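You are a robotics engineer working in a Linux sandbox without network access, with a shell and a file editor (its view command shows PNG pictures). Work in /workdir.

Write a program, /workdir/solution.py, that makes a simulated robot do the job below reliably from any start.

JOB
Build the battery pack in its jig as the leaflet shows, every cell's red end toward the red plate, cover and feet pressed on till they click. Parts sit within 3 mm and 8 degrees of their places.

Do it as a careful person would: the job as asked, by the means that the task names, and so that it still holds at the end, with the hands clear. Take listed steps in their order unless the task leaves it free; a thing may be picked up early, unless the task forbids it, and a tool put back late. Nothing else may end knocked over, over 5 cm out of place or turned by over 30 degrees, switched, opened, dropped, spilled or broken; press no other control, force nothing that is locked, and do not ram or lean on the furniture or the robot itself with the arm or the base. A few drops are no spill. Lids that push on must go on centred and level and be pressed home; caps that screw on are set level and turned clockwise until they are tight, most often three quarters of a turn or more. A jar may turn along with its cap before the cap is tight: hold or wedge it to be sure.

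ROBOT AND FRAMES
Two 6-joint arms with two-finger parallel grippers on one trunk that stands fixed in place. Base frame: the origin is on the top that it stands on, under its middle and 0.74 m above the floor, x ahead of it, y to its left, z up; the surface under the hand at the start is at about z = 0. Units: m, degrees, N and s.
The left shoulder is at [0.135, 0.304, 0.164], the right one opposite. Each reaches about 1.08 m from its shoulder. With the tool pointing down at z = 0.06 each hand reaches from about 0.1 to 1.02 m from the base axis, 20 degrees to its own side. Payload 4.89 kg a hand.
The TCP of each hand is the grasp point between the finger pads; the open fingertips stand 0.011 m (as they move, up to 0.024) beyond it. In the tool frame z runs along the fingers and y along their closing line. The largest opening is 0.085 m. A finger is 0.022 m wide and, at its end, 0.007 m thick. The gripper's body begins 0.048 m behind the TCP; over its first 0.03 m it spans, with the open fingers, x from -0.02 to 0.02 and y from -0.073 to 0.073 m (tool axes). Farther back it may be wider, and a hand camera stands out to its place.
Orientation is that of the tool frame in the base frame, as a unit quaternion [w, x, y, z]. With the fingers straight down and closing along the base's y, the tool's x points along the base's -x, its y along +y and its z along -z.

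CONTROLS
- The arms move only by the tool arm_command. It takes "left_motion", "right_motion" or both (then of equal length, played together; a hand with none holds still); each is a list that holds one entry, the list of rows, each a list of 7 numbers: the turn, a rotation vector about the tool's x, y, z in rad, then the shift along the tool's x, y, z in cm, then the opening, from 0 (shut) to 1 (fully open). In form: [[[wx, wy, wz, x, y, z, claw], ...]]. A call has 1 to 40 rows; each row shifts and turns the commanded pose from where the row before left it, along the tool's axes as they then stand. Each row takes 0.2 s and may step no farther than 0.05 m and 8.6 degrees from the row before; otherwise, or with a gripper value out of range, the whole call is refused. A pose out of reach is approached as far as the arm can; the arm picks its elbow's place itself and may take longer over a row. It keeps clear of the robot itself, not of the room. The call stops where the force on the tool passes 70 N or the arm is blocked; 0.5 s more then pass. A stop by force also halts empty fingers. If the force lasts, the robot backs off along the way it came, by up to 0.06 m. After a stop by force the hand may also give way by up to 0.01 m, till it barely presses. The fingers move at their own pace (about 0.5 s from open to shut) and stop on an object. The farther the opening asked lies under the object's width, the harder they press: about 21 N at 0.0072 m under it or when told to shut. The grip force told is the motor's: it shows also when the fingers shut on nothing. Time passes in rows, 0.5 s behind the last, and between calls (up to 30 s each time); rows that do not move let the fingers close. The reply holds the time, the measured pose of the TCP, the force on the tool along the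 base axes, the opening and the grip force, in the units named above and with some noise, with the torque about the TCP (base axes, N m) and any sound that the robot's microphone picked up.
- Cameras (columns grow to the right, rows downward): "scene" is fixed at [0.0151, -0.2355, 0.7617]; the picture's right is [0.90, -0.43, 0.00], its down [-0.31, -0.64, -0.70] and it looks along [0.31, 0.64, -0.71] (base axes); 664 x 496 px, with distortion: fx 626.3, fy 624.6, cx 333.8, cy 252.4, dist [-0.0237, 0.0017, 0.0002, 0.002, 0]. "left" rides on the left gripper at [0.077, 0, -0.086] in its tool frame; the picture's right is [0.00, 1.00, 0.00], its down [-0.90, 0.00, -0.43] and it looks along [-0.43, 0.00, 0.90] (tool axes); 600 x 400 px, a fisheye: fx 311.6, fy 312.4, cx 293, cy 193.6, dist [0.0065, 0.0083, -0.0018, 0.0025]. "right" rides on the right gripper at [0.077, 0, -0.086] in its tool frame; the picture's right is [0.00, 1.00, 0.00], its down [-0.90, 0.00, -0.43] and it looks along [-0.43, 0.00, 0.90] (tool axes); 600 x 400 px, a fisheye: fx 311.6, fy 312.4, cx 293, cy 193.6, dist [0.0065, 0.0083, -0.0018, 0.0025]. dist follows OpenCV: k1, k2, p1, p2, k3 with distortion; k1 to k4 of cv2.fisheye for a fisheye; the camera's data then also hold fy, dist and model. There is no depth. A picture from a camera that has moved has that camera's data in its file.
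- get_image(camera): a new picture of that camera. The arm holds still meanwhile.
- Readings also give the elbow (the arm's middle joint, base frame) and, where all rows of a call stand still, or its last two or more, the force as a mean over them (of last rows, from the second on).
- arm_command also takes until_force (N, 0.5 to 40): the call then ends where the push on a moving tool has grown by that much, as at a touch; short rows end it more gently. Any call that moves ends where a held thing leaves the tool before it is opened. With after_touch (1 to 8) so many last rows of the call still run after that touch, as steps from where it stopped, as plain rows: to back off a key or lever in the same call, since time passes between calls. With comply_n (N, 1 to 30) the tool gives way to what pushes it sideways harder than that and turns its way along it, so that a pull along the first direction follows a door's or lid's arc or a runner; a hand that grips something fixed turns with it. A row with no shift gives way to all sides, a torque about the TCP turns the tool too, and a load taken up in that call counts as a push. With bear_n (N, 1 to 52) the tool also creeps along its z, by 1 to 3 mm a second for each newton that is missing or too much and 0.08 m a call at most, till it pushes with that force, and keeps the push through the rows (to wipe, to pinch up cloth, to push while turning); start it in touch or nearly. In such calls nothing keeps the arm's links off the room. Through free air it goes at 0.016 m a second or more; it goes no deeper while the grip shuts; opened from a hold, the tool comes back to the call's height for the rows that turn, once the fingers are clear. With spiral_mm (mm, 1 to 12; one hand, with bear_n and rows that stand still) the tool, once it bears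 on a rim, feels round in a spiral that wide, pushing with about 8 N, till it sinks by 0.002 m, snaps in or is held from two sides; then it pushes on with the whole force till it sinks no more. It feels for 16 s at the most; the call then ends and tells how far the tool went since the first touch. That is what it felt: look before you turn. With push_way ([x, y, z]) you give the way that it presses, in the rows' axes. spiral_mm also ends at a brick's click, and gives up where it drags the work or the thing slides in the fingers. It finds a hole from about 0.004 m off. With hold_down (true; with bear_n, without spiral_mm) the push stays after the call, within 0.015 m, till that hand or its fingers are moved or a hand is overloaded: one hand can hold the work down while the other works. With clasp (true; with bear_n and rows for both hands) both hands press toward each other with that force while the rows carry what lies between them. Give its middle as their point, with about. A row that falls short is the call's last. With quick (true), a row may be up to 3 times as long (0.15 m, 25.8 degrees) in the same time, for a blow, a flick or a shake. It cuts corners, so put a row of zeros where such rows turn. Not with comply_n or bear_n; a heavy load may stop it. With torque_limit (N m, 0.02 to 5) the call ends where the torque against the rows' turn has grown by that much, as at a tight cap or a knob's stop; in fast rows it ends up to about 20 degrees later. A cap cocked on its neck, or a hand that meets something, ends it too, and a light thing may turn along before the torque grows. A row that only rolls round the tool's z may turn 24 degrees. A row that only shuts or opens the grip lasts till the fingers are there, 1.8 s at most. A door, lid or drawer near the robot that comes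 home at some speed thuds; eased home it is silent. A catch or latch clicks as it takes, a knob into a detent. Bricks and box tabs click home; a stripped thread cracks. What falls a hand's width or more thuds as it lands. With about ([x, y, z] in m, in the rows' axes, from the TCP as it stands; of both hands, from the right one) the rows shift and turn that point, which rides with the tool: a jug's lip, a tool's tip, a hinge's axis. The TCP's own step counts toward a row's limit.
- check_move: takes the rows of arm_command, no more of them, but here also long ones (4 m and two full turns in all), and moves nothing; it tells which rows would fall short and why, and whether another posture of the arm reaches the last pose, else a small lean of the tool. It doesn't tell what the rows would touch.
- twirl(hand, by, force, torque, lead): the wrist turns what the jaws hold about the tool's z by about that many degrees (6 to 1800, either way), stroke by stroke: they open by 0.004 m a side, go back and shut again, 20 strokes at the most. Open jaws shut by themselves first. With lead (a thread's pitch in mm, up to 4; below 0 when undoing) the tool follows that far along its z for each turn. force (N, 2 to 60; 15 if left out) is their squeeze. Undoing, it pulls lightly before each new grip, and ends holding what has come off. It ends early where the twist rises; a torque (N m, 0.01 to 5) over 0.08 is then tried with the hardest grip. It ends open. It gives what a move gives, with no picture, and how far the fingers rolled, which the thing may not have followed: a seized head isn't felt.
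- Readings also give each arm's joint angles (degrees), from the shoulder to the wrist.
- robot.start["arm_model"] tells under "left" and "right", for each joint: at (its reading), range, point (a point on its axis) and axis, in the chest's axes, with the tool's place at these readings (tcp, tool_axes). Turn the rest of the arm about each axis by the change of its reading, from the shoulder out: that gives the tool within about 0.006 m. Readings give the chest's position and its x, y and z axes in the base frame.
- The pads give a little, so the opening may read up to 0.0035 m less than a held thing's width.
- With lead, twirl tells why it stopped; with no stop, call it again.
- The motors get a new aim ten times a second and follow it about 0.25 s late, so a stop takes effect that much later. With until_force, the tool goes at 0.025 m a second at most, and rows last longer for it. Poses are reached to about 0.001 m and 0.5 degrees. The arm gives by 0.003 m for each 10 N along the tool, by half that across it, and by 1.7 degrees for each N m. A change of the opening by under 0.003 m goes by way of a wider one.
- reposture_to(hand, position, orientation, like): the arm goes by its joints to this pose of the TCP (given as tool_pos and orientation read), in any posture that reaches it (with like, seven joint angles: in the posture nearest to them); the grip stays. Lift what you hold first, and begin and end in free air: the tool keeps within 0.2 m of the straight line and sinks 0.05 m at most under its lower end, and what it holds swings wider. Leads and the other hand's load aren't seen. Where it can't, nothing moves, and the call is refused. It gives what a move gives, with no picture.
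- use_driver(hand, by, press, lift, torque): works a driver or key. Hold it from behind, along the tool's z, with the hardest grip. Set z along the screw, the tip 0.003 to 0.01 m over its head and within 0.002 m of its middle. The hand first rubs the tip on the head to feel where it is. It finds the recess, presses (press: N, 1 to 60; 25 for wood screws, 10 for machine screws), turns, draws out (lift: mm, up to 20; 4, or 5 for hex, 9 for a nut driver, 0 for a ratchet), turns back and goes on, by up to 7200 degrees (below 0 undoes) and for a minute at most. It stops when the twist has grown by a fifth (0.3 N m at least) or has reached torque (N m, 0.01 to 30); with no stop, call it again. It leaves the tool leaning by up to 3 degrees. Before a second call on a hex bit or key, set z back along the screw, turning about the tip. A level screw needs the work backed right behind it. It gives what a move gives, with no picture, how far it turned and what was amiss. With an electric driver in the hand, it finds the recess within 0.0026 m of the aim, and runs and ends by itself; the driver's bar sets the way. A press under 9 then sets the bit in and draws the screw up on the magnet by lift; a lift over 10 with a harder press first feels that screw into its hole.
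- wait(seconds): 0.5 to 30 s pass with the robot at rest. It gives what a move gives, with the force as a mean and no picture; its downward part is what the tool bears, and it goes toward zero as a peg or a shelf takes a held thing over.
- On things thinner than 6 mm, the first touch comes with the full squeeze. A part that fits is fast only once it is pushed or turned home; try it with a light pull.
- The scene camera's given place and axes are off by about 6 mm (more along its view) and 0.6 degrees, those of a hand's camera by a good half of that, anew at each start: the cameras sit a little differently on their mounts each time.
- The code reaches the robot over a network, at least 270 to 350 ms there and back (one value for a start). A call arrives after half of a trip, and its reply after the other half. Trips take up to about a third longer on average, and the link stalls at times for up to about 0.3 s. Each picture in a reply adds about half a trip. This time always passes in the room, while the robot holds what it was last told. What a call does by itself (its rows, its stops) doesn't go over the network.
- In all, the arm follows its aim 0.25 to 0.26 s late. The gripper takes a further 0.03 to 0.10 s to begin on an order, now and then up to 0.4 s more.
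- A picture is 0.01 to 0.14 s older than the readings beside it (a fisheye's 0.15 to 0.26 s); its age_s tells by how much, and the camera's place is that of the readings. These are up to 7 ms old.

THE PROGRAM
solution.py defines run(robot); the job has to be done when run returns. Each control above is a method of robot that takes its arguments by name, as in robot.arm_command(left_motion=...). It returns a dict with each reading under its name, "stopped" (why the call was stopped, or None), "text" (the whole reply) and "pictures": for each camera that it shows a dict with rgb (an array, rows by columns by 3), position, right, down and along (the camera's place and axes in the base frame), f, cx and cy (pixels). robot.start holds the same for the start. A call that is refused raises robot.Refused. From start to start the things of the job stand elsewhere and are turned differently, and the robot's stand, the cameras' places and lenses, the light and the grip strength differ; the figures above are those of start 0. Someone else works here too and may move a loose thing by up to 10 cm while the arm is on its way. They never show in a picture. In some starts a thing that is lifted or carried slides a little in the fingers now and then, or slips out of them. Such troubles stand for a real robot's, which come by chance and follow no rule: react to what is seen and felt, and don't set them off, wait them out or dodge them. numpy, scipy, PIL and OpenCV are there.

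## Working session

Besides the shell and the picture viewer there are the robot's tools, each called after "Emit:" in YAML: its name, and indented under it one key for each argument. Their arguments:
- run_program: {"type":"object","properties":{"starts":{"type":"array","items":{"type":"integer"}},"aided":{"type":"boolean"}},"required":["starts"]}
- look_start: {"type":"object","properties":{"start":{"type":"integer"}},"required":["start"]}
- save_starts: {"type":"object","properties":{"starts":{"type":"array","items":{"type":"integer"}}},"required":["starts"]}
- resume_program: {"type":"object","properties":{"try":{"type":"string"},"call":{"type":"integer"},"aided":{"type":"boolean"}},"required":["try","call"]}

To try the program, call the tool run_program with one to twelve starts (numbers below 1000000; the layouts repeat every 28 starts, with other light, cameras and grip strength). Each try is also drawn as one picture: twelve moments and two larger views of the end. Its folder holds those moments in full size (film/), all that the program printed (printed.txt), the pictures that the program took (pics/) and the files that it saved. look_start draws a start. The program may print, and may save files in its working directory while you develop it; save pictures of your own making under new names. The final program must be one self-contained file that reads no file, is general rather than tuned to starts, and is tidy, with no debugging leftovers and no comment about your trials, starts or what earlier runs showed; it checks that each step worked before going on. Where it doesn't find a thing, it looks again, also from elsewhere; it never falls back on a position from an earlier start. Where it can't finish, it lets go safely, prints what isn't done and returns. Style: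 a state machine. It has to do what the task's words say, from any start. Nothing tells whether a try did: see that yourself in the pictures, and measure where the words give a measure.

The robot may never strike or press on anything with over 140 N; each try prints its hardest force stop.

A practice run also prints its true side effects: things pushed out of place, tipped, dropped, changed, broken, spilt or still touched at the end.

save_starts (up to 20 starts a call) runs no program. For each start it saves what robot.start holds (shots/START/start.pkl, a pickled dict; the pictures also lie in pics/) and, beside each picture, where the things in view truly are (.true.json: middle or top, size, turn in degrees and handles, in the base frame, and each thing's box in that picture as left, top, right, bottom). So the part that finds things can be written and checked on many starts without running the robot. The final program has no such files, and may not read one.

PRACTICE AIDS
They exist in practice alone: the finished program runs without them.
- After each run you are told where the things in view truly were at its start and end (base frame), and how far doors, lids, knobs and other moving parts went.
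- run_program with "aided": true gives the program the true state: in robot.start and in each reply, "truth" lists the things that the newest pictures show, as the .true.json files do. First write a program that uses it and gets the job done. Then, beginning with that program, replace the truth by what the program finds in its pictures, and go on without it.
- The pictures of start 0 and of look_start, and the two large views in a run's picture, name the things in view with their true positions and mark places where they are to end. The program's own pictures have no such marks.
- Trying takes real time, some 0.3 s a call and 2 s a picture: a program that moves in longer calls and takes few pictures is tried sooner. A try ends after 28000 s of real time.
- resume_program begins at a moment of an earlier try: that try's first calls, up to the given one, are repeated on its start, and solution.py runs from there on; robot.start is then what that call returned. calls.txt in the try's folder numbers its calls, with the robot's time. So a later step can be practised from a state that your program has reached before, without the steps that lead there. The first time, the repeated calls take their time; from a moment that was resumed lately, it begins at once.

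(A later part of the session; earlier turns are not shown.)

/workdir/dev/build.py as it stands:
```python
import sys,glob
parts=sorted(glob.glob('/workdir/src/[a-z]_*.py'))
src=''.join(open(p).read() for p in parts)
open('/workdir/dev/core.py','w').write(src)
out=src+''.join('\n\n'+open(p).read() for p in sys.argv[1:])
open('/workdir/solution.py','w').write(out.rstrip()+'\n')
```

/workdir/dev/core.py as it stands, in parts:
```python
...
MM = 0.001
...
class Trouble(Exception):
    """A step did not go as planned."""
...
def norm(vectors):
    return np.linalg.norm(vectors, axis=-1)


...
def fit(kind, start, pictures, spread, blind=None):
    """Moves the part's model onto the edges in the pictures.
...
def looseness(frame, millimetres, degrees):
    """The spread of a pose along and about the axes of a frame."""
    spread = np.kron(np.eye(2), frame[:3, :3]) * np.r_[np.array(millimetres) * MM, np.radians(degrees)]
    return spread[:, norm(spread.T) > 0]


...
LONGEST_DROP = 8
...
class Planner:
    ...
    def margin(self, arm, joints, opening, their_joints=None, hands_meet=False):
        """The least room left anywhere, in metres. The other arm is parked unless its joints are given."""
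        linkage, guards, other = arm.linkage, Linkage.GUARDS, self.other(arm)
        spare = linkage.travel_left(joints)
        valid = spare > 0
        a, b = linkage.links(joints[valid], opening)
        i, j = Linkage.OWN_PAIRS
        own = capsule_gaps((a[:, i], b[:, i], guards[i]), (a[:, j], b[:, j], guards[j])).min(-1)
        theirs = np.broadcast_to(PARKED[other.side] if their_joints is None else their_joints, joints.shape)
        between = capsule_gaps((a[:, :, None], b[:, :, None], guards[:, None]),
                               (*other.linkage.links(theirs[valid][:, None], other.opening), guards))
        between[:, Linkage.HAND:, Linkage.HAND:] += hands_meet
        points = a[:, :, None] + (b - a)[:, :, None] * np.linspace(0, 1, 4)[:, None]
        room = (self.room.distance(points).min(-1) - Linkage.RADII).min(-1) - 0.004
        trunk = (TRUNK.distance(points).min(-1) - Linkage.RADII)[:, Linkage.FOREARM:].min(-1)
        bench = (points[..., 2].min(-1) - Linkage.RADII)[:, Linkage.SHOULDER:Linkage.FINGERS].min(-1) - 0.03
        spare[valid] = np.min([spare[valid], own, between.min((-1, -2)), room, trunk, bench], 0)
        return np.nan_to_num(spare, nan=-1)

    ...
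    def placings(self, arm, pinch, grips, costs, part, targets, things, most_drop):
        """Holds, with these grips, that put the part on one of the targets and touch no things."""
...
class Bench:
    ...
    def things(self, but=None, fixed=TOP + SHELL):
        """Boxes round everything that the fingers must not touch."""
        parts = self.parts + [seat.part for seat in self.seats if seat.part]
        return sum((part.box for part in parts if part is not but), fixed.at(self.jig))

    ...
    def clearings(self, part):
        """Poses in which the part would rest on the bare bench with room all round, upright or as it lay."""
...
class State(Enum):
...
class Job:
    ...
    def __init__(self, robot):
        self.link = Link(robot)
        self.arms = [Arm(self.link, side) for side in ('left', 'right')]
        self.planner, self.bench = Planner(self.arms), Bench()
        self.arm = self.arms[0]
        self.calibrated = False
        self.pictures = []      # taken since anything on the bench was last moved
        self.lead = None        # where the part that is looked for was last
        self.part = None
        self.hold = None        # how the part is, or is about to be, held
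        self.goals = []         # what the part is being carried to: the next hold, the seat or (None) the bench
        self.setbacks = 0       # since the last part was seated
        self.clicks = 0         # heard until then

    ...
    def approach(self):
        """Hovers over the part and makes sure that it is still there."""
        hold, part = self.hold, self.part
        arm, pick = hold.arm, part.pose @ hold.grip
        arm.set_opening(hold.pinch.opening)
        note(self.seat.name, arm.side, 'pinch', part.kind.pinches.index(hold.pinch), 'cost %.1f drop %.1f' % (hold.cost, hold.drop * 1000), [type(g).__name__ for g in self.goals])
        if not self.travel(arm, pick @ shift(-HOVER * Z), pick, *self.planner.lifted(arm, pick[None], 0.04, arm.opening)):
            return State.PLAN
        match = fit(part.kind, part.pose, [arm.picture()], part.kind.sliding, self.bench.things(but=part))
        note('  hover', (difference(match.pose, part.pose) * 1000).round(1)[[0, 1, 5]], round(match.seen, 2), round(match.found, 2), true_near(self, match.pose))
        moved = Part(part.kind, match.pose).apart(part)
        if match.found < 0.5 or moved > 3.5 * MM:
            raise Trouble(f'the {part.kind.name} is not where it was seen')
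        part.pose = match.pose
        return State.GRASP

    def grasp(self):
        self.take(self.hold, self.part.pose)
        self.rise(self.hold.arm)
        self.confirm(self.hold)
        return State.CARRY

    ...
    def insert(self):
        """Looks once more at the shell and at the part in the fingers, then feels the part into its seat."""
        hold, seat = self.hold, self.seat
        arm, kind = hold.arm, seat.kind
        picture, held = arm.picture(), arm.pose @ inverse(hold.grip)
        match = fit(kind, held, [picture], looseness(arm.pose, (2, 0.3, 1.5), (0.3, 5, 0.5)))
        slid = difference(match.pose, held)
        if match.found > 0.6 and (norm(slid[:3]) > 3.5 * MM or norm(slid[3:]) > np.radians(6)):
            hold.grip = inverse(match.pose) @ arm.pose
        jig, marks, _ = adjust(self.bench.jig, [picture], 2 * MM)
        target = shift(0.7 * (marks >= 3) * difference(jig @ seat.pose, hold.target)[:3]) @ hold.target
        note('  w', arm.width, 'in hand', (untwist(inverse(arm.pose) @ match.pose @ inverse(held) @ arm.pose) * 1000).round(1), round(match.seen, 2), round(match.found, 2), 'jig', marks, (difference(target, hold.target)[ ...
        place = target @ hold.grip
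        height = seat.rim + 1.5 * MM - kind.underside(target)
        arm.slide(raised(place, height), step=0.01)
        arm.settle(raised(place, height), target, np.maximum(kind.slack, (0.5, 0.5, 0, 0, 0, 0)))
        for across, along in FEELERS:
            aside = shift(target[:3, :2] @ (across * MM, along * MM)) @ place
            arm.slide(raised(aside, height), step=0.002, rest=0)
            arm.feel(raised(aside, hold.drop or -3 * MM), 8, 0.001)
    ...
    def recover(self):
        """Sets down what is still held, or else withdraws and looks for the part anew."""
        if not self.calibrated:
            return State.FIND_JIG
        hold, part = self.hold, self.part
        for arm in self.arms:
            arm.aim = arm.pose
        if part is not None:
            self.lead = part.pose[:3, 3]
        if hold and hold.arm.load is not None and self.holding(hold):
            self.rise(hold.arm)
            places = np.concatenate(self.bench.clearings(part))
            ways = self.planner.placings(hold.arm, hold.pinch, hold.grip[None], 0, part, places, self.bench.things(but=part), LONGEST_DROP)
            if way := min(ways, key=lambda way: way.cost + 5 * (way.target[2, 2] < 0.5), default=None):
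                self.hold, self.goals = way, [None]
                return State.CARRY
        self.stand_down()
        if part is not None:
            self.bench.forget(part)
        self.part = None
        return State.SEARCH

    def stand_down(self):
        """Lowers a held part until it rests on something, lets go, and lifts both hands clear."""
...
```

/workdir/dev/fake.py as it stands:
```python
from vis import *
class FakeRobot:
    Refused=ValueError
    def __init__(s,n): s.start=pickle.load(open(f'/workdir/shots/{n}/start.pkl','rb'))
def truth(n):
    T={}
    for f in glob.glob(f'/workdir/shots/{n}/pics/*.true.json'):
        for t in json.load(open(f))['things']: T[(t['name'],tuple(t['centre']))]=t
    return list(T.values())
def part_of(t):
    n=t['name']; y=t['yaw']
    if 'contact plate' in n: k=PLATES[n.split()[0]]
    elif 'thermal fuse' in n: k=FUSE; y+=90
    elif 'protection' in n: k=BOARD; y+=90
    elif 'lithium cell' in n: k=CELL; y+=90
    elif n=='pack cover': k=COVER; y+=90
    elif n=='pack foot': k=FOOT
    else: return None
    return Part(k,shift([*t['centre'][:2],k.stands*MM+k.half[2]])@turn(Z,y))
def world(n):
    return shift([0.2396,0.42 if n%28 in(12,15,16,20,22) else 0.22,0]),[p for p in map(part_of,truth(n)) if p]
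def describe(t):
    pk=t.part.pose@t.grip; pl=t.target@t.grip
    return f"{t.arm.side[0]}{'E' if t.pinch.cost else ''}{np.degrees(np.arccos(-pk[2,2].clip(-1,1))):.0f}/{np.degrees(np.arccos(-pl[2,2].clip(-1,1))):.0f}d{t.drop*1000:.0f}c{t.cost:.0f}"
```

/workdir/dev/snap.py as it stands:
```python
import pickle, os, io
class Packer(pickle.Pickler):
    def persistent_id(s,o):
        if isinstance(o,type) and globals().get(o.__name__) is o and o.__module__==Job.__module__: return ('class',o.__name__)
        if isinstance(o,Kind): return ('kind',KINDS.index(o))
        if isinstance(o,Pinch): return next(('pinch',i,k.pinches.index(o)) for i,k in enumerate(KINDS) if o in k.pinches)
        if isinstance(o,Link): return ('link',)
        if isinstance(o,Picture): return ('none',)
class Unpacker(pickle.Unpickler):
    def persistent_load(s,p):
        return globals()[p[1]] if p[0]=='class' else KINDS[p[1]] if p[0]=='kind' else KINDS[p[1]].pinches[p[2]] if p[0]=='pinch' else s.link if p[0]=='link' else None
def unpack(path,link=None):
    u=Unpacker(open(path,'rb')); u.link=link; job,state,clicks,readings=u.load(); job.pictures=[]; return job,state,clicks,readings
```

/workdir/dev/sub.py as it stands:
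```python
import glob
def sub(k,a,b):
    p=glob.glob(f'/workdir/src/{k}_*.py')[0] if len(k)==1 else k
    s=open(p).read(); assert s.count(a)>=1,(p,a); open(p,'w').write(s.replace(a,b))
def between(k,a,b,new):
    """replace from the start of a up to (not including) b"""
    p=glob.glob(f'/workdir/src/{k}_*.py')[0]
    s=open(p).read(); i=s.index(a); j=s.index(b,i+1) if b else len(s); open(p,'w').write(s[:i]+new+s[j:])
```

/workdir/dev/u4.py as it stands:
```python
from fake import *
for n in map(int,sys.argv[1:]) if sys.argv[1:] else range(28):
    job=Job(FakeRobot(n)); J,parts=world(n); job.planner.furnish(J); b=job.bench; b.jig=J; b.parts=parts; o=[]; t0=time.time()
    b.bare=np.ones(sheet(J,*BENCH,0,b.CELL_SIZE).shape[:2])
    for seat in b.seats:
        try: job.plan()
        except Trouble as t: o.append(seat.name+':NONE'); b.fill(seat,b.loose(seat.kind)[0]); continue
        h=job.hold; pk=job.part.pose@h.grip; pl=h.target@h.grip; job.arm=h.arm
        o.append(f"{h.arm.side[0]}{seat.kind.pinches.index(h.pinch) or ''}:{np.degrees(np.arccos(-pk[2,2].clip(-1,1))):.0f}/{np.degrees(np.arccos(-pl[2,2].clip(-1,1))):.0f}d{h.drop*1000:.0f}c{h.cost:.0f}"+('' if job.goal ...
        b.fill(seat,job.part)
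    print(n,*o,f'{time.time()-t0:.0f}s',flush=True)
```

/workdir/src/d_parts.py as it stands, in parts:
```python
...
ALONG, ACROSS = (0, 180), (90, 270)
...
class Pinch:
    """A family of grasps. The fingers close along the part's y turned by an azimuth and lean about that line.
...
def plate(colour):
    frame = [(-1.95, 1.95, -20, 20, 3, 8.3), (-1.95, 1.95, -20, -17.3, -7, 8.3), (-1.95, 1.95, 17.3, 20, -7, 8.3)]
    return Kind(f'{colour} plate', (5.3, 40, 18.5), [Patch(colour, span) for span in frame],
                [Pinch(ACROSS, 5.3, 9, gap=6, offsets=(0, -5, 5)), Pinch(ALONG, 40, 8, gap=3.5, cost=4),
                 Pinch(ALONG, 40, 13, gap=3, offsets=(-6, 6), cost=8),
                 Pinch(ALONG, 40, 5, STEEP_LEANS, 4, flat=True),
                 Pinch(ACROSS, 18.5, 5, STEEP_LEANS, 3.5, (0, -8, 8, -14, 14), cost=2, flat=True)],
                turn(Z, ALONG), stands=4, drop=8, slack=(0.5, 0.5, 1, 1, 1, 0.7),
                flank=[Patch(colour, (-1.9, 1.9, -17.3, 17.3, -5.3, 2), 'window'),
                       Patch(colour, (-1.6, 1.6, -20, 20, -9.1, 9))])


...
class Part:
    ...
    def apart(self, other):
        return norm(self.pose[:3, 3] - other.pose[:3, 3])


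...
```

```bash
cd /workdir/dev; cat > e.py <<'E'
from sub import *
sub('e',"valid = spare > 0\n","valid = spare > -0.02\n")
sub('d',"Pinch(ALONG, 40, 13, gap=3, offsets=(-6, 6), cost=8),","Pinch(ALONG, 40, 7.2, (*range(-55, -20, 5), *range(25, 60, 5)), 3, corner=-6, cost=6),")
sub('g',"""        self.part = None
        self.hold = None        # how""","""        self.doubted = None     # the last part that did not look right from the hand over it
        self.part = None
        self.hold = None        # how""")
between('g',"        moved = Part(part.kind, match.pose).apart(part)","    def grasp(self):","""        if match.found > 0.5 and Part(part.kind, match.pose).apart(part) < 3.5 * MM:
            part.pose = match.pose
        elif self.doubted is None or self.doubted.apart(part) > 2 * MM:
            self.doubted = part
            raise Trouble(f'the {part.kind.name} is not where it was seen')
        self.doubted = None
        return State.GRASP

""")
sub('g','"""Hovers over the part and makes sure that it is still there."""','"""Hovers over the part and makes sure that it is still there, unless a new search has just confirmed that."""')
between('g',"            places = np.concatenate(self.bench.clearings(part))","        self.stand_down()\n        if part is not None:","""            things = self.bench.things(but=part)
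            for places in self.bench.clearings(part):
                ways = self.planner.placings(hold.arm, hold.pinch, hold.grip[None], 0, part, places, things, LONGEST_DROP)
                if way := min(ways, key=lambda way: way.cost, default=None):
                    self.hold, self.goals = way, [None]
                    return State.CARRY
""")
sub('g',"""        if match.found > 0.6 and (norm(slid[:3])""","""        unslid = fit(kind, held, [picture], looseness(arm.pose, (0.5, 0.3, 0.5), (0.3, 0.7, 0.5)))
        if match.seen > 0.25 and match.found > max(0.6, unslid.found + 0.15) and (norm(slid[:3])""")
sub('g',"round(match.found, 2), 'jig',","round(match.found, 2), round(unslid.found, 2), 'jig',")
E
python3 e.py; cd ..; python3 dev/build.py dev/snap.py dev/hook.py; cd dev; (python3 u4.py 14 19 8 24 0 12 15 16 20 22 1 2 3 4 > u4a.txt &  python3 u4.py 5 6 7 9 10 11 13 17 18 21 23 25 26 27 > u4b.txt; wait); cat u4a.txt u4b.txt
```

```text
14 r:0/0d4c1 r:0/0d4c5 r:0/0d0c0 r1:30/30d7c17 r:0/0d6c3 r:0/0d5c1 r:0/0d8c2 r:0/0d8c2 r:0/0d8c2 r:0/0d8c2 r:0/0d8c2 r:0/0d8c2 r:0/0d0c3 r:0/0d0c0 r:20/20d0c7 14s
19 r:0/0d4c1 r1:10/10d4c6 r:0/0d0c0 r1:25/25d6c13 r:0/0d6c3 r:0/0d5c1 r:0/0d8c2 r:0/0d8c2 r:0/0d8c2 r:0/0d8c2 r:0/0d8c2 r:0/0d8c2 r:0/0d0c5 r:30/30d0c5 r:20/20d0c6 14s
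8 r:0/0d4c1 r:10/10d5c3 r:0/0d0c0 r:20/20d2c8 r:0/0d6c3 r:10/10d6c2 r:0/0d8c2 r:0/0d8c2 r:0/0d8c2 r:0/0d8c2 r:0/0d8c2 r:0/0d8c2 r:5/5d0c2 r:0/0d0c0 r:20/20d0c2 16s
24 r:0/0d4c1 r:5/5d5c2 r:5/5d0c1 r1:15/15d5c9 r:0/0d6c3 r:15/15d6c3 r:0/0d8c2 r:0/0d8c2 r:0/0d8c2 r:0/0d8c2 r:0/0d8c2 r:0/0d8c2 r:0/0d0c1 r:0/0d0c0 r:10/10d0c1 16s
0 r:0/0d4c1 r:0/0d4c1 r:0/0d0c0 r1:15/15d5c7 r:0/0d6c3 r:0/0d5c1 r:0/0d8c2 r:0/0d8c2 r:0/0d8c2 r:0/0d8c2 r:0/0d8c2 r:0/0d8c2 r:5/5d0c5 r:0/0d0c1 r:30/30d0c10 16s
12 l:10/10d5c3 l:5/5d5c7 l:15/15d1c2 l:10/10d0c15 r:0/0d6c3 l:25/25d8c5 l:5/15d10c3 l:5/15d10c3 l:5/15d10c3 l:10/20d10c4 l:5/25d12c4 r:5/5d8c3 r:10/10d0c6 l:10/10d0c1 l:10/10d0c2 13s
15 l:10/10d5c3 l:5/5d5c7 l:15/15d1c2 l1:35/35d7c23 r:5/5d6c3 l:25/25d8c5 l:5/15d10c3 l:5/15d10c3 l:5/15d10c3 l:10/20d10c4 l:0/20d12c4 l:5/25d12c4 r:5/5d0c3 l:10/10d0c1 l:10/10d0c1 14s
16 l:10/10d5c4 l1:20/20d4c7 l:15/15d1c5 l:10/10d0c12 r:0/0d6c3 l:15/15d6c8 l:5/15d10c3 l:5/15d10c3 l:5/15d10c3 l:10/20d10c4 l:5/25d12c4 r:5/5d8c3 r1:5/5d0c11 l:10/10d0c1 l:20/20d0c3 12s
20 l:10/10d5c3 l:5/5d5c7 l:15/15d1c2 l1:35/35d7c20 r:5/5d6c3 l:25/25d8c5 l:5/15d10c3 l:5/15d10c3 l:5/15d10c3 l:10/20d10c4 l:5/25d12c4 l:5/25d12c4 r:10/10d0c6 l:10/10d0c1 l:10/10d0c1 10s
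22 l:15/15d6c3 l:5/5d5c7 l:15/15d1c2 l1:35/35d7c22 r:0/0d6c3 l:25/25d8c5 l:5/15d10c3 l:5/15d10c3 l:5/15d10c3 l:10/20d10c4 l:5/25d12c4 r:5/5d8c3 r:10/10d0c6 l:10/10d0c1 l:20/20d0c5 12s
1 r:0/0d4c1 r:0/0d4c1 r:0/0d0c0 r:0/0d0c0 r:0/0d6c3 r:0/0d5c1 r:0/0d8c2 r:0/0d8c2 r:0/0d8c2 r:0/0d8c2 r:0/0d8c2 r:0/0d8c2 r:0/0d0c5 r:0/0d0c0 r:20/20d0c3 15s
2 r:0/0d4c1 r:0/0d4c1 r:0/0d0c0 r:0/0d0c0 r:0/0d6c3 r:0/0d5c1 r:0/0d8c2 r:0/0d8c2 r:0/0d8c2 r:0/0d8c2 r:0/0d8c2 r:0/0d8c2 r:0/0d0c5 r:0/0d0c0 r:0/0d0c0 19s
3 r:10/10d5c2 r:0/0d4c1 r:15/15d1c2 r:0/0d0c0 r:0/0d6c3 r:25/25d8c5 r:0/0d8c2 r:0/0d8c2 r:0/0d8c2 r:0/0d8c2 r:0/0d8c2 r:0/0d8c2 r:0/0d0c6 r:10/10d0c2 r:30/30d0c5 14s
4 r:0/0d4c1 r:0/0d4c1 r:0/0d0c0 r:0/0d0c0 r:0/0d6c3 r:0/0d5c1 r:0/0d8c2 r:0/0d8c2 r:0/0d8c2 r:0/0d8c2 r:0/0d8c2 r:0/0d8c2 r:0/0d0c6 r:20/20d0c3 r:20/20d0c4 15s
5 r:5/5d5c1 r:0/0d4c1 r:10/10d0c1 r:0/0d0c0 r:0/0d6c3 r:15/15d6c3 r:0/0d8c2 r:0/0d8c2 r:0/0d8c2 r:0/0d8c2 r:0/0d8c2 r:0/0d8c2 r:0/0d0c4 r:10/10d0c1 r:20/20d0c2 17s
6 r:5/5d5c1 r:5/5d5c2 r:5/5d0c0 r:10/10d0c1 r:0/0d6c3 r:5/5d5c2 r:0/0d8c2 r:0/0d8c2 r:0/0d8c2 r:0/0d8c2 r:0/0d8c2 r:0/0d8c2 r:0/0d0c5 r:0/0d0c0 r:10/10d0c1 14s
7 r:5/5d5c2 r:0/0d4c1 r:5/5d0c1 r:0/0d0c0 r:0/0d6c3 r:10/10d6c2 r:0/0d8c2 r:0/0d8c2 r:0/0d8c2 r:0/0d8c2 r:0/0d8c2 r:0/0d8c2 r:0/0d0c0 r:10/10d0c1 r:30/30d0c5 15s
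9 r:10/10d5c2 r:5/5d5c2 r:15/15d1c2 r:0/0d0c0 r:0/0d6c3 r:20/20d7c4 r:0/0d8c2 r:0/0d8c2 r:0/0d8c2 r:0/0d8c2 r:0/0d8c2 r:0/0d8c2 r:0/0d0c5 r:0/0d0c0 r:20/20d0c3 16s
10 r:10/10d5c2 r:0/0d4c1 r:15/15d1c2 r:0/0d0c0 r:0/0d6c3 r:25/25d8c5 r:0/0d8c2 r:0/0d8c2 r:0/0d8c2 r:0/0d8c2 r:0/0d8c2 r:0/0d8c2 r:0/0d0c4 r:10/10d0c4 r:40/40d0c14 14s
11 r:0/0d4c1 r:0/0d4c1 r:0/0d0c0 r:5/5d0c1 r:0/0d6c3 r:0/0d5c1 r:0/0d8c2 r:0/0d8c2 r:0/0d8c2 r:0/0d8c2 r:0/0d8c2 r:0/0d8c2 r:0/0d0c3 r:10/10d0c1 r:20/20d0c2 15s
13 r:0/0d4c1 r:0/0d4c1 r:5/5d0c1 r:0/0d0c0 r:0/0d6c3 r:5/5d5c2 r:0/0d8c2 r:0/0d8c2 r:0/0d8c2 r:0/0d8c2 r:0/0d8c2 r:0/0d8c2 r:0/0d0c3 r:20/20d0c5 r:30/30d0c5 15s
17 r:5/5d5c1 r:0/0d4c1 r:15/15d1c2 r:0/0d0c0 r:0/0d6c3 r:30/30d8c7 r:0/0d8c2 r:0/0d8c2 r:0/0d8c2 r:0/0d8c2 r:0/0d8c2 r:0/0d8c2 r:0/0d0c5 r:0/0d0c0 r:10/10d0c3 16s
18 r:5/5d5c2 r:5/5d5c2 r:5/5d0c0 r:5/5d0c0 r:0/0d6c3 r:5/5d5c2 r:0/0d8c2 r:0/0d8c2 r:0/0d8c2 r:0/0d8c2 r:0/0d8c2 r:0/0d8c2 r:0/0d0c5 r:0/0d0c0 r:0/0d0c1 16s
21 r:0/0d4c1 r:0/0d4c1 r:10/10d0c1 r:0/0d0c0 r:0/0d6c3 r:15/15d6c3 r:0/0d8c2 r:0/0d8c2 r:0/0d8c2 r:0/0d8c2 r:0/0d8c2 r:0/0d8c2 r:0/0d0c5 r:10/10d0c1 r:20/20d0c2 15s
23 r:0/0d4c1 r:0/0d4c1 r:5/5d0c1 r:0/0d0c0 r:0/0d6c3 r:10/10d6c2 r:0/0d8c2 r:0/0d8c2 r:0/0d8c2 r:0/0d8c2 r:0/0d8c2 r:0/0d8c2 r:5/5d0c6 r:30/30d0c5 r:20/20d0c7 14s
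25 r:5/5d5c2 r:5/5d5c2 r:10/10d0c1 r:5/5d0c0 r:0/0d6c3 r:10/10d6c2 r:0/0d8c2 r:0/0d8c2 r:0/0d8c2 r:0/0d8c2 r:0/0d8c2 r:0/0d8c2 r:0/0d0c4 r:0/0d0c0 r:30/30d0c8 15s
26 r:5/5d5c1 r:5/5d5c2 r:5/5d0c0 r:5/5d0c0 r:0/0d6c3 r:5/5d5c2 r:0/0d8c2 r:0/0d8c2 r:0/0d8c2 r:0/0d8c2 r:0/0d8c2 r:0/0d8c2 r:0/0d0c3 r:0/0d0c0 r:10/10d0c4 15s
27 r:0/0d4c1 r:0/0d4c1 r:5/5d0c1 r:5/5d0c1 r:0/0d6c3 r:5/5d5c2 r:0/0d8c2 r:0/0d8c2 r:0/0d8c2 r:0/0d8c2 r:0/0d8c2 r:0/0d8c2 r:0/0d0c2 r:10/10d0c1 r:30/30d0c5 14s
```

Emit:
run_program:
  starts: [14,22,15,12]
  aided: true

```text
start 14: the program ran to its end; ended at 493 s after 273 calls; force stops 0; side effects: none; picture: runs/026_start14/film.png
truly, at the start (base frame, m): black contact plate middle [0.235, 0.448, 0.013], turned -23.0 degrees; blue contact plate middle [0.161, 0.479, 0.013], turned -23.0 degrees; yellow contact plate middle [0.272, 0.432, 0.013], turned -23.0 degrees; red contact plate middle [0.198, 0.463, 0.013], turned -23.0 degrees; green protection board middle [0.394, 0.172, 0.016], turned -88.0 degrees; white thermal fuse middle [0.309, 0.417, 0.013], turned -113.0 degrees; teal lithium cell middle [0.331, 0.267, 0.013], turned 2.0 degrees; teal lithium cell middle [0.333, 0.228, 0.013], turned 2.0 degrees; teal lithium cell middle [0.335, 0.189, 0.013], turned -178.0 degrees; teal lithium cell middle [0.336, 0.15, 0.013], turned 2.0 degrees; teal lithium cell middle [0.338, 0.111, 0.013], turned -178.0 degrees; teal lithium cell middle [0.339, 0.072, 0.013], turned 2.0 degrees; pack cover middle [0.466, 0.208, 0.009], turned -87.0 degrees; pack foot middle [0.363, 0.525, 0.006], turned -58.0 degrees; pack foot middle [0.341, 0.32, 0.006], turned -123.0 degrees; slim netbook battery middle [0.467, -0.055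, 0.006], turned -90.0 degrees
truly, at the end (base frame, m): black contact plate middle [0.236, 0.329, 0.018], turned -90.0 degrees; blue contact plate middle [0.162, 0.478, 0.013], turned -23.0 degrees; yellow contact plate middle [0.237, 0.184, 0.018], turned -90.0 degrees; red contact plate middle [0.236, 0.111, 0.018], turned -90.0 degrees; green protection board middle [0.394, 0.172, 0.016], turned -88.0 degrees; white thermal fuse middle [0.31, 0.417, 0.013], turned -112.0 degrees; teal lithium cell middle [0.331, 0.267, 0.013], turned 2.0 degrees; teal lithium cell middle [0.333, 0.228, 0.013], turned 2.0 degrees; teal lithium cell middle [0.335, 0.189, 0.013], turned -178.0 degrees; teal lithium cell middle [0.336, 0.15, 0.013], turned 2.0 degrees; teal lithium cell middle [0.338, 0.111, 0.013], turned -178.0 degrees; teal lithium cell middle [0.339, 0.072, 0.013], turned 2.0 degrees; pack cover middle [0.466, 0.208, 0.009], turned -87.0 degrees; pack foot middle [0.363, 0.525, 0.006], turned -58.0 degrees; pack foot middle [0.341, 0.32, 0.006], turned -123.0 degrees; green main board middle [0.445, -0.3, 0.018], turned -90.0 degrees
PLAN: there is no way to take the blue plate to its seat
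PLAN: there is no way to take the blue plate to its seat
PLAN: there is no way to take the blue plate to its seat
PLAN: there is no way to take the blue plate to its seat
PLAN: there is no way to take the blue plate to its seat
PLAN: there is no way to take the blue plate to its seat
PLAN: there is no way to take the blue plate to its seat
PLAN: there is no way to take the blue plate to its seat
Not done: blue plate, board, fuse, back cell 1, back cell 2, back cell 3, front cell 1, front cell 2, front cell 3, cover, foot 1, foot 2.

start 22: the program ran to its end; ended at 914 s after 509 calls; force stops 0; side effects: none; picture: runs/026_start22/film.png
truly, at the start (base frame, m): black contact plate middle [0.263, 0.678, 0.013], turned 5.0 degrees; blue contact plate middle [0.184, 0.671, 0.013], turned 5.0 degrees; yellow contact plate middle [0.303, 0.682, 0.013], turned 5.0 degrees; red contact plate middle [0.223, 0.675, 0.013], turned 5.0 degrees; green protection board middle [0.403, 0.385, 0.016], turned -97.0 degrees; white thermal fuse middle [0.343, 0.685, 0.013], turned -85.0 degrees; teal lithium cell middle [0.357, 0.489, 0.013], turned -7.0 degrees; teal lithium cell middle [0.352, 0.45, 0.013], turned -7.0 degrees; teal lithium cell middle [0.347, 0.412, 0.013], turned 173.0 degrees; teal lithium cell middle [0.342, 0.373, 0.013], turned -7.0 degrees; teal lithium cell middle [0.338, 0.334, 0.013], turned 173.0 degrees; teal lithium cell middle [0.333, 0.295, 0.013], turned -7.0 degrees; pack cover middle [0.472, 0.42, 0.009], turned -90.0 degrees; pack foot middle [0.414, 0.673, 0.006], turned -64.0 degrees; pack foot middle [0.401, 0.721, 0.006], turned -67.0 degrees; netbook leaflet middle [0.614, -0.08, 0.133], turned -90.0 degrees
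truly, at the end (base frame, m): green protection board middle [0.262, 0.455, 0.02], turned -90.0 degrees; pack cover middle [0.24, 0.42, 0.025], turned -90.0 degrees; pack foot middle [0.232, 0.518, 0.036], turned 16.0 degrees; pack foot middle [0.232, 0.322, 0.036], turned -46.0 degrees; grey netbook speaker middle [0.458, -0.305, 0.005], turned -95.0 degrees; purple usb board middle [0.336, -0.406, 0.015], turned -90.0 degrees; grey netbook speaker middle [0.458, -0.385, 0.005], turned -85.0 degrees; card rest middle [0.282, -0.348, 0.006], turned -90.0 degrees; green main board middle [0.445, -0.1, 0.018], turned -90.0 degrees; board rest middle [0.445, -0.1, 0.006], turned -90.0 degrees; blue netbook chassis middle [0.288, -0.1, 0.014], turned -90.0 degrees; netbook leaflet middle [0.614, -0.08, 0.133], turned -90.0 degrees
CARRY: the left arm cannot take the blue plate there
The battery pack is built.

start 15: the program ran to its end; ended at 963 s after 546 calls; force stops 0; side effects: none; picture: runs/026_start15/film.png
truly, at the start (base frame, m): black contact plate middle [0.242, 0.684, 0.013], turned 7.0 degrees; blue contact plate middle [0.162, 0.674, 0.013], turned 7.0 degrees; yellow contact plate middle [0.281, 0.689, 0.013], turned 7.0 degrees; red contact plate middle [0.202, 0.679, 0.013], turned 7.0 degrees; green protection board middle [0.394, 0.443, 0.016], turned -96.0 degrees; white thermal fuse middle [0.321, 0.695, 0.013], turned -83.0 degrees; teal lithium cell middle [0.345, 0.546, 0.013], turned -6.0 degrees; teal lithium cell middle [0.341, 0.508, 0.013], turned -6.0 degrees; teal lithium cell middle [0.337, 0.469, 0.013], turned 174.0 degrees; teal lithium cell middle [0.333, 0.43, 0.013], turned -6.0 degrees;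 teal lithium cell middle [0.329, 0.391, 0.013], turned 174.0 degrees; teal lithium cell middle [0.324, 0.352, 0.013], turned -6.0 degrees; pack cover middle [0.465, 0.405, 0.009], turned -92.0 degrees; pack foot middle [0.409, 0.701, 0.006], turned -111.0 degrees; pack foot middle [0.465, 0.695, 0.006], turned -122.0 degrees; contact rack middle [0.242, 0.684, 0.005], turned -83.0 degrees
truly, at the end (base frame, m): green protection board middle [0.262, 0.455, 0.02], turned -90.0 degrees; pack cover middle [0.24, 0.42, 0.025], turned -90.0 degrees; pack foot middle [0.232, 0.322, 0.036], turned -49.0 degrees; pack foot middle [0.232, 0.518, 0.036], turned 14.0 degrees; grey netbook speaker middle [0.458, -0.305, 0.005], turned -95.0 degrees; purple usb board middle [0.336, -0.406, 0.015], turned -90.0 degrees; grey netbook speaker middle [0.458, -0.385, 0.005], turned -85.0 degrees; card rest middle [0.282, -0.348, 0.006], turned -90.0 degrees; green main board middle [0.445, -0.1, 0.018], turned -90.0 degrees; board rest middle [0.445, -0.1, 0.006], turned -90.0 degrees; blue netbook chassis middle [0.288, -0.1, 0.014], turned -90.0 degrees; netbook leaflet middle [0.614, -0.08, 0.133], turned -90.0 degrees
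CARRY: the left arm cannot take the blue plate there
The battery pack is built.

start 12: the program ran to its end; ended at 968 s after 578 calls; force stops 0; side effects: none; picture: runs/026_start12/film.png
truly, at the start (base frame, m): black contact plate middle [0.276, 0.658, 0.013], turned -16.0 degrees; blue contact plate middle [0.199, 0.679, 0.013], turned -16.0 degrees; yellow contact plate middle [0.314, 0.647, 0.013], turned -16.0 degrees; red contact plate middle [0.237, 0.668, 0.013], turned -16.0 degrees; green protection board middle [0.4, 0.396, 0.016], turned -82.0 degrees; white thermal fuse middle [0.353, 0.636, 0.013], turned -106.0 degrees; teal lithium cell middle [0.329, 0.485, 0.013], turned 8.0 degrees; teal lithium cell middle [0.334, 0.446, 0.013], turned 8.0 degrees; teal lithium cell middle [0.339, 0.408, 0.013], turned -172.0 degrees; teal lithium cell middle [0.345, 0.369, 0.013], turned 8.0 degrees; teal lithium cell middle [0.35, 0.33, 0.013], turned -172.0 degrees; teal lithium cell middle [0.355, 0.292, 0.013], turned 8.0 degrees; pack cover middle [0.472, 0.42, 0.009], turned -90.0 degrees; pack foot middle [0.437, 0.625, 0.006], turned -56.0 degrees; pack foot middle [0.489, 0.674, 0.006], turned -113.0 degrees; netbook leaflet middle [0.614, -0.08, 0.133], turned -90.0 degrees
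truly, at the end (base frame, m): green protection board middle [0.262, 0.455, 0.02], turned -90.0 degrees; pack cover middle [0.24, 0.42, 0.025], turned -90.0 degrees; pack foot middle [0.232, 0.518, 0.036], turned -14.0 degrees; pack foot middle [0.233, 0.322, 0.036], turned 20.0 degrees; grey netbook speaker middle [0.458, -0.305, 0.005], turned -95.0 degrees; grey netbook speaker middle [0.458, -0.385, 0.005], turned -85.0 degrees; purple usb board middle [0.336, -0.406, 0.015], turned -90.0 degrees; green main board middle [0.445, -0.1, 0.018], turned -90.0 degrees; card rest middle [0.282, -0.348, 0.006], turned -90.0 degrees; board rest middle [0.445, -0.1, 0.006], turned -90.0 degrees; blue netbook chassis middle [0.288, -0.1, 0.014], turned -90.0 degrees; netbook leaflet middle [0.614, -0.08, 0.133], turned -90.0 degrees
CARRY: the left arm cannot take the blue plate there
GRASP: the left arm was stopped: stopped in row 7 (left hand): the held thing left the tool; the commanded pose is now the measured one
The battery pack is built.
```

```bash
cd /workdir; cut -c1-200 runs/026_start14/out.txt | tail -n +20 | head -50; grep "fall short" runs/026_start14/log.txt | cut -c1-170 | head -30
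```

```text
  feel 0.5 [ 0.7 -0.7  1.2] clicks 0
  press -0.3 clicks 0
  press -0.3 clicks 0
  seated [  0.5  -0.    0.7  56.1 -10.2  -5.5] 0.86 0.94 [('yellow c', [0, 1, 0], 0, -90.0)]
blue plate right pinch 1 cost 16.9 drop 6.5 ['Seat']
blue plate right pinch 1 cost 16.9 drop 6.5 ['Seat']
blue plate left pinch 1 cost 17.7 drop 7.0 ['Seat']
blue plate left pinch 1 cost 18.2 drop 7.0 ['Seat']
blue plate right pinch 1 cost 22.4 drop 7.5 ['Seat']
blue plate right pinch 2 cost 22.5 drop 7.5 ['Seat']
blue plate right pinch 2 cost 26.6 drop 7.5 ['Seat']
blue plate right pinch 1 cost 31.5 drop 7.5 ['Seat']
blue plate left pinch 3 cost 18.6 drop 0.0 ['NoneType']
blue plate right pinch 3 cost 23.4 drop 0.0 ['NoneType']
blue plate left pinch 2 cost 25.3 drop 0.0 ['NoneType']
blue plate left pinch 3 cost 26.1 drop 0.0 ['NoneType']
blue plate right pinch 3 cost 30.5 drop 0.0 ['NoneType']
blue plate left pinch 2 cost 30.7 drop 0.0 ['NoneType']
blue plate right pinch 2 cost 34.7 drop 0.0 ['NoneType']
blue plate right pinch 2 cost 40.2 drop 0.0 ['NoneType']
!! PLAN: there is no way to take the blue plate to its seat
searched 3 []
!! PLAN: there is no way to take the blue plate to its seat
searched 3 []
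!! PLAN: there is no way to take the blue plate to its seat
searched 3 []
!! PLAN: there is no way to take the blue plate to its seat
searched 3 []
!! PLAN: there is no way to take the blue plate to its seat
searched 3 []
!! PLAN: there is no way to take the blue plate to its seat
searched 3 []
!! PLAN: there is no way to take the blue plate to its seat
searched 3 []
!! PLAN: there is no way to take the blue plate to its seat
!! Not done: blue plate, board, fuse, back cell 1, back cell 2, back cell 3, front cell 1, front cell 2, front cell 3, cover, foot 1, foot 2.
127 check_move {'right_motion': 11} right hand would fall short: row 10 (row 10: the arm would meet the robot's body; short by 0.035 m and 0.0 degrees; another posture of
128 check_move {'right_motion': 13} right hand would fall short: row 12 (row 12: the arm would meet the robot's body; short by 0.037 m and 0.0 degrees; another posture of
129 check_move {'right_motion': 17} right hand would fall short: row 16 (row 16: the arm would meet the robot's body; short by 0.035 m and 0.0 degrees; another posture of
130 check_move {'right_motion': 14} right hand would fall short: row 13 (row 13: the arm would meet the robot's body; short by 0.037 m and 0.0 degrees; another posture of
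132 check_move {'right_motion': 24} right hand would fall short: row 23 (row 23: the arm would meet the robot's body; short by 0.038 m and 0.0 degrees; another posture of
133 check_move {'right_motion': 26} right hand would fall short: row 24, 25 (row 24: the arm would meet the robot's body; short by 0.005 m and 0.0 degrees; another postur
134 check_move {'right_motion': 30} right hand would fall short: row 29 (row 29: the arm would meet the robot's body; short by 0.039 m and 0.0 degrees; another posture of
135 check_move {'right_motion': 26} right hand would fall short: row 25 (row 25: the arm would meet the robot's body; short by 0.038 m and 0.0 degrees; another posture of
139 check_move {'left_motion': 23} left hand would fall short: row 22 (row 22: the arm would meet the robot's body; short by 0.037 m and 0.0 degrees; another posture of t
140 check_move {'left_motion': 22} left hand would fall short: row 21 (row 21: the arm would meet the robot's body; short by 0.037 m and 0.0 degrees; another posture of t
141 check_move {'left_motion': 24} left hand would fall short: row 23 (row 23: the arm would meet the robot's body; short by 0.04 m and 0.0 degrees; another posture of th
142 check_move {'left_motion': 25} left hand would fall short: row 24 (row 24: the arm would meet the robot's body; short by 0.038 m and 0.0 degrees; another posture of t
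144 check_move {'left_motion': 27} left hand would fall short: row 26 (row 26: the arm would meet the robot's body; short by 0.038 m and 0.0 degrees; another posture of t
145 check_move {'left_motion': 27} left hand would fall short: row 26 (row 26: the arm would meet the robot's body; short by 0.038 m and 0.0 degrees; another posture of t
146 check_move {'left_motion': 29} left hand would fall short: row 28 (row 28: the arm would meet the robot's body; short by 0.041 m and 0.0 degrees; another posture of t
147 check_move {'left_motion': 28} left hand would fall short: row 27 (row 27: the arm would meet the robot's body; short by 0.042 m and 0.0 degrees; another posture of t
149 check_move {'right_motion': 30} right hand would fall short: row 29 (row 29: the arm would meet the robot's body; short by 0.029 m and 0.0 degrees; another posture of
150 check_move {'right_motion': 32} right hand would fall short: row 31 (row 31: the arm would meet the robot's body; short by 0.029 m and 0.0 degrees; another posture of
151 check_move {'right_motion': 36} right hand would fall short: row 35 (row 35: the arm would meet the robot's body; short by 0.027 m and 0.0 degrees; another posture of
152 check_move {'right_motion': 38} right hand would fall short: row 37 (row 37: the arm would meet the robot's body; short by 0.027 m and 0.0 degrees; another posture of
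154 check_move {'right_motion': 31} right hand would fall short: row 30, 31 (row 30: the arm would meet the robot's body; short by 0.034 m and 0.0 degrees; no clear postu
155 check_move {'right_motion': 33} right hand would fall short: row 32 (row 32: the arm would meet the robot's body; short by 0.034 m and 0.0 degrees; no clear posture r
156 check_move {'right_motion': 37} right hand would fall short: row 36, 37 (row 36: the arm would meet the robot's body; short by 0.028 m and 0.0 degrees; no clear postu
157 check_move {'right_motion': 29} right hand would fall short: row 28, 29 (row 28: the arm would meet the robot's body; short by 0.038 m and 0.0 degrees; no clear postu
159 check_move {'right_motion': 31} right hand would fall short: row 30, 31 (row 30: the arm would meet the robot's body; short by 0.036 m and 0.0 degrees; no clear postu
160 check_move {'right_motion': 33} right hand would fall short: row 32 (row 32: the arm would meet the robot's body; short by 0.035 m and 0.0 degrees; no clear posture r
161 check_move {'right_motion': 37} right hand would fall short: row 36, 37 (row 36: the arm would meet the robot's body; short by 0.031 m and 0.0 degrees; no clear postu
162 check_move {'right_motion': 29} right hand would fall short: row 28, 29 (row 28: the arm would meet the robot's body; short by 0.036 m and 0.0 degrees; no clear postu
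164 check_move {'right_motion': 30} right hand would fall short: row 29 (row 29: the arm would meet the robot's body; short by 0.029 m and 0.0 degrees; another posture of
165 check_move {'right_motion': 32} right hand would fall short: row 31 (row 31: the arm would meet the robot's body; short by 0.029 m and 0.0 degrees; another posture of
```

```bash
cd /workdir; cut -c1-200 runs/026_start22/out.txt | tail -n +20; grep -B3 -A3 "fall short" runs/026_start22/log.txt | cut -c1-250 | grep -A14 "CARRY blue" | head -30
```

```text
  w 0.0053 in hand [  2.8   0.4  -0.4   1.3 -60.4   4.8] 0.42 0.66 0.6 jig 10 [-0.1 -0.1] [('yellow c', [0, 0, 0], 1, 90.0)]
  feel 1.0 [0.  0.7 9. ] clicks 0
  feel 1.0 [-0.4 -0.2  1.6] clicks 0
  press -0.4 clicks 0
  press -0.4 clicks 0
  seated [  0.1  -0.    0.6  72.6   3.2 -11.8] 0.82 0.84 [('yellow c', [0, 0, 0], 0, 90.0)]
blue plate left pinch 1 cost 22.5 drop 7.0 ['Seat']
  hover [ -1.2  -0.  -14.4] 1.0 0.87 [('blue con', [1, 0, 0], 0, 5.0)]
!! CARRY: the left arm cannot take the blue plate there
searched 3 []
blue plate left pinch 0 cost 3.2 drop 1.0 ['Seat']
  hover [0.  0.3 3.2] 1.0 0.78 [('blue con', [-1, 0, 0], 0, 1.0)]
  w 0.0052 in hand [-0.  -0.1 -0.6  0.1  7.1 -1.1] 0.36 0.73 0.72 jig 8 [ 0.2 -0.3] [('blue con', [-1, 0, 0], 1, -90.0)]
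  feel 1.0 [0.3 0.8 1.6] clicks 0
  press -0.3 clicks 0
  press -0.3 clicks 0
  seated [ 0.7  0.4  0.5 -1.2  0.6  4.4] 0.94 0.95 [('blue con', [0, 1, 0], 0, -90.0)]
board right pinch 0 cost 3.0 drop 5.5 ['Seat']
  hover [-0.2  0.6  2.5] 1.0 0.84 [('green pr', [-1, 0, 4], 0, -97.0)]
  w 0.0041 in hand [  0.6   0.5  -1.2   2.5 -37.8   5.9] 0.78 0.82 0.82 jig 4 [-0.3 -0.1] [('green pr', [0, 0, 3], 2, -90.0)]
  feel 5.5 [-0.5  0.   5.6] clicks 0
  press -0.2 clicks 0
  press -0.2 clicks 0
  seated [-0.2  0.8  0.1 -7.1  6.  -0. ] 0.78 0.9 [('green pr', [0, 1, 3], 0, -90.0)]
fuse left pinch 0 cost 5.0 drop 7.5 ['Seat']
  hover [-0.1  0.1 14.4] 1.0 0.99 [('white th', [-1, 0, 0], 0, -85.0)]
  w 0.0039 in hand [ 0.  0.  0. -0. -0. -0.] 0 0 0 jig 2 [0. 0.] [('white th', [0, -1, 0], 1, -89.0)]
  feel 7.5 [ 0.2  0.1 10.4] clicks 0
  feel 7.5 [0.7 0.1 9.7] clicks 0
  feel 7.5 [-0.5  0.4  6.4] clicks 0
  press -0.1 clicks 0
  press -0.1 clicks 0
  seated [  0.2   0.8   0.5  -4.4   6.4 -12.7] 1.0 0.99 [('white th', [0, 1, 1], 0, -91.0)]
back cell 1 left pinch 0 cost 3.0 drop 10.0 ['Seat']
  hover [-0.2 -0.2  0.2] 1.0 0.88 [('teal lit', [0, 1, 0], 0, 173.0)]
  w 0.0648 in hand [-0.   0.  -0.1 -0.1  0.1  1.1] 0.76 0.93 0.93 jig 8 [ 0.3 -0.1] [('teal lit', [-1, 0, 0], 10, -90.0)]
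  feel 10.0 [-0.6 -0.4 10.8] clicks 0
  press -0.4 clicks 0
  press -0.4 clicks 0
  seated [-0.3 -0.5  0.   2.2 -0.1  4.6] 0.28 0.88 [('teal lit', [-1, 0, 0], 10, -90.0)]
  seated [ -0.3  -0.8  -0.3 -17.1   0.1  -0.5] 0.64 0.92 [('teal lit', [-1, 0, 0], 10, -90.0)]
back cell 2 left pinch 0 cost 3.1 drop 10.0 ['Seat']
  hover [-0.1  0.  -0.8] 1.0 0.95 [('teal lit', [0, 0, 0], 0, -7.0)]
  w 0.0645 in hand [-0.6  0.2  0.1 -0.6 -0.3  3.6] 0.76 0.94 0.93 jig 8 [ 0.3 -0.2] [('teal lit', [0, 0, -1], 10, -90.0)]
  feel 10.0 [-0.4 -0.7 11.2] clicks 0
  press -0.3 clicks 0
  press -0.3 clicks 0
  seated [ 0.1  0.   0.  -0.6  0.   2. ] 0.12 0.93 [('teal lit', [0, 0, 0], 7, -90.0)]
  seated [  0.2  -0.5  -0.5 -22.1  -0.    1.1] 0.47 0.93 [('teal lit', [0, 0, 0], 7, -90.0)]
back cell 3 left pinch 0 cost 3.1 drop 10.0 ['Seat']
  hover [0.1 0.  2.5] 1.0 0.95 [('teal lit', [-1, 0, 0], 0, -7.0)]
  w 0.0652 in hand [-0.5 -0.2 -0.1 -1.9 -2.2  7.3] 0.77 0.92 0.92 jig 4 [ 0.3 -0.2] [('teal lit', [0, 1, 0], 20, -90.0)]
  feel 10.0 [ 1.6 -0.  10.6] clicks 0
  press -0.6 clicks 0
  press -0.6 clicks 0
  seated [ 0.3 -0.   0.2  0.6  0.1  2.9] 0.28 0.9 [('teal lit', [0, 0, 0], 19, -90.0)]
  seated [  0.3  -0.6  -0.  -16.8   0.3  -0.5] 0.63 0.97 [('teal lit', [0, 0, 0], 19, -90.0)]
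front cell 1 left pinch 0 cost 3.7 drop 10.5 ['Seat']
  hover [-0.3 -0.3 -0.7] 1.0 0.95 [('teal lit', [0, 1, 0], 0, 173.0)]
  w 0.0646 in hand [-0.1 -0.1  0.7  0.8 -0.7 -1.3] 0.76 0.78 0.76 jig 2 [0. 0.] [('teal lit', [0, 0, -2], 7, -90.0)]
  feel 10.5 [-0.8  0.2 10.1] clicks 0
  press -0.3 clicks 0
  press -0.3 clicks 0
  seated [-0.3  0.  -0.1  1.1 -0.1 -3.7] 0.12 0.9 [('teal lit', [0, 0, 0], 7, -90.0)]
  seated [ -0.2  -0.6  -0.8 -11.6  -0.   -6.1] 0.44 0.95 [('teal lit', [0, 0, 0], 7, -90.0)]
front cell 2 left pinch 0 cost 4.1 drop 12.0 ['Seat']
  hover [-0.1  0.2 -0.3] 1.0 0.96 [('teal lit', [-1, 0, 0], 0, -7.0)]
  w 0.065 in hand [-0.5 -0.2  0.5 -0.4 -0.3  2. ] 0.76 0.81 0.8 jig 1 [0. 0.] [('teal lit', [-1, 0, 0], 20, -90.0)]
  feel 12.0 [ 0.3  0.5 11.9] clicks 0
  press -0.6 clicks 0
  press -0.6 clicks 0
  seated [-0.  -0.5 -0.1 -0.9 -0.1 -3. ] 0.15 0.88 [('teal lit', [0, 0, 0], 23, -90.0)]
  seated [ -0.1  -0.5   0.4 -33.1   0.    2.7] 0.6 0.87 [('teal lit', [0, 0, 0], 23, -90.0)]
front cell 3 right pinch 0 cost 2.5 drop 8.5 ['Seat']
  hover [0.1 0.8 0.4] 1.0 0.97 [('teal lit', [-1, 0, 0], 0, -7.0)]
  w 0.0649 in hand [-0.5 -0.3 -0.4  0.6 -0.1 -4.2] 0.75 0.92 0.92 jig 2 [0. 0.] [('teal lit', [0, 0, 0], 0, -90.0)]
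  feel 8.5 [-0.   0.2  7.7] clicks 0
  press -0.6 clicks 0
  press -0.6 clicks 0
  seated [-0.1  0.  -0.1  0.6 -0.  -1.4] 0.12 0.96 [('teal lit', [0, 0, 0], 6, -90.0)]
  seated [ -0.6  -0.4   0.5 -26.6   0.    1.6] 0.57 0.98 [('teal lit', [0, 0, 0], 6, -90.0)]
cover right pinch 0 cost 6.2 drop 0.0 ['Seat']
  hover [-0.8  0.9 -1.4] 1.0 0.93 [('pack cov', [-1, -1, 2], 0, -90.0)]
  w 0.0583 in hand [-0.4 -0.9 -0.3 -1.2  5.3 -1.7] 0.37 0.99 0.98 jig 0 [0. 0.] [('pack cov', [0, 0, 1], 0, -90.0)]
  feel 0.0 [-0.1 -0.2  3.5] clicks 0
  feel 0.0 [-0.7 -0.   0. ] clicks 1
  press -0.2 clicks 1
  press -0.2 clicks 1
  seated [ 0.3  0.2  0.7  3.9 -5.7  1. ] 0.56 0.99 [('pack cov', [-1, 0, 2], 0, -90.0)]
foot 1 left pinch 0 cost 0.7 drop 0.0 ['Seat']
  hover [-0.6 -0.2 -0.8] 1.0 0.99 [('pack foo', [0, 0, 1], 0, -64.0)]
  w 0.0134 in hand [ -0.9   0.1  -0.5  -0.1 -10.4   0. ] 0.43 0.51 0.45 jig 0 [0. 0.] [('pack foo', [0, 0, 2], 5, 16.0)]
  feel 0.0 [0.3 0.6 0. ] clicks 1
  press 0.3 clicks 2
  press 0.3 clicks 2
foot 2 left pinch 0 cost 5.5 drop 0.0 ['Seat']
  hover [-0.1  0.2  2. ] 1.0 0.99 [('pack foo', [0, 0, 1], 0, -67.0)]
  w 0.0129 in hand [  0.   -0.   -0.9   0.  -33.8  -0. ] 0.48 0.71 0.69 jig 0 [0. 0.] [('pack foo', [0, 0, 0], 0, -46.0)]
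  feel 0.0 [-0.7  0.3 -0.5] clicks 3
  press -0.3 clicks 3
  press -0.3 clicks 3
!! The battery pack is built.
== 139 CARRY blue plate cpu 26
140 check_move {'left_motion': 40} left hand would fall short: row 40 (row 40: the arm would meet the robot's body; short by 0.036 m and 1.0 degrees; another posture of the arm reaches the last pose)
141 check_move {'left_motion': 40} left hand would fall short: row 40 (row 40: the arm would meet the robot's body; short by 0.038 m and 1.0 degrees; another posture of the arm reaches the last pose)
142 check_move {'left_motion': 40} left hand would fall short: row 40 (row 40: the arm would meet the robot's body; short by 0.037 m and 0.0 degrees; another posture of the arm reaches the last pose)
143 check_move {'left_motion': 40} left hand would fall short: row 40 (row 40: the arm would meet the robot's body; short by 0.037 m and 0.0 degrees; another posture of the arm reaches the last pose)
== 143 RECOVER blue plate cpu 27
== 143 CARRY blue plate cpu 27
144 check_move {'left_motion': 3} every row is in reach
```

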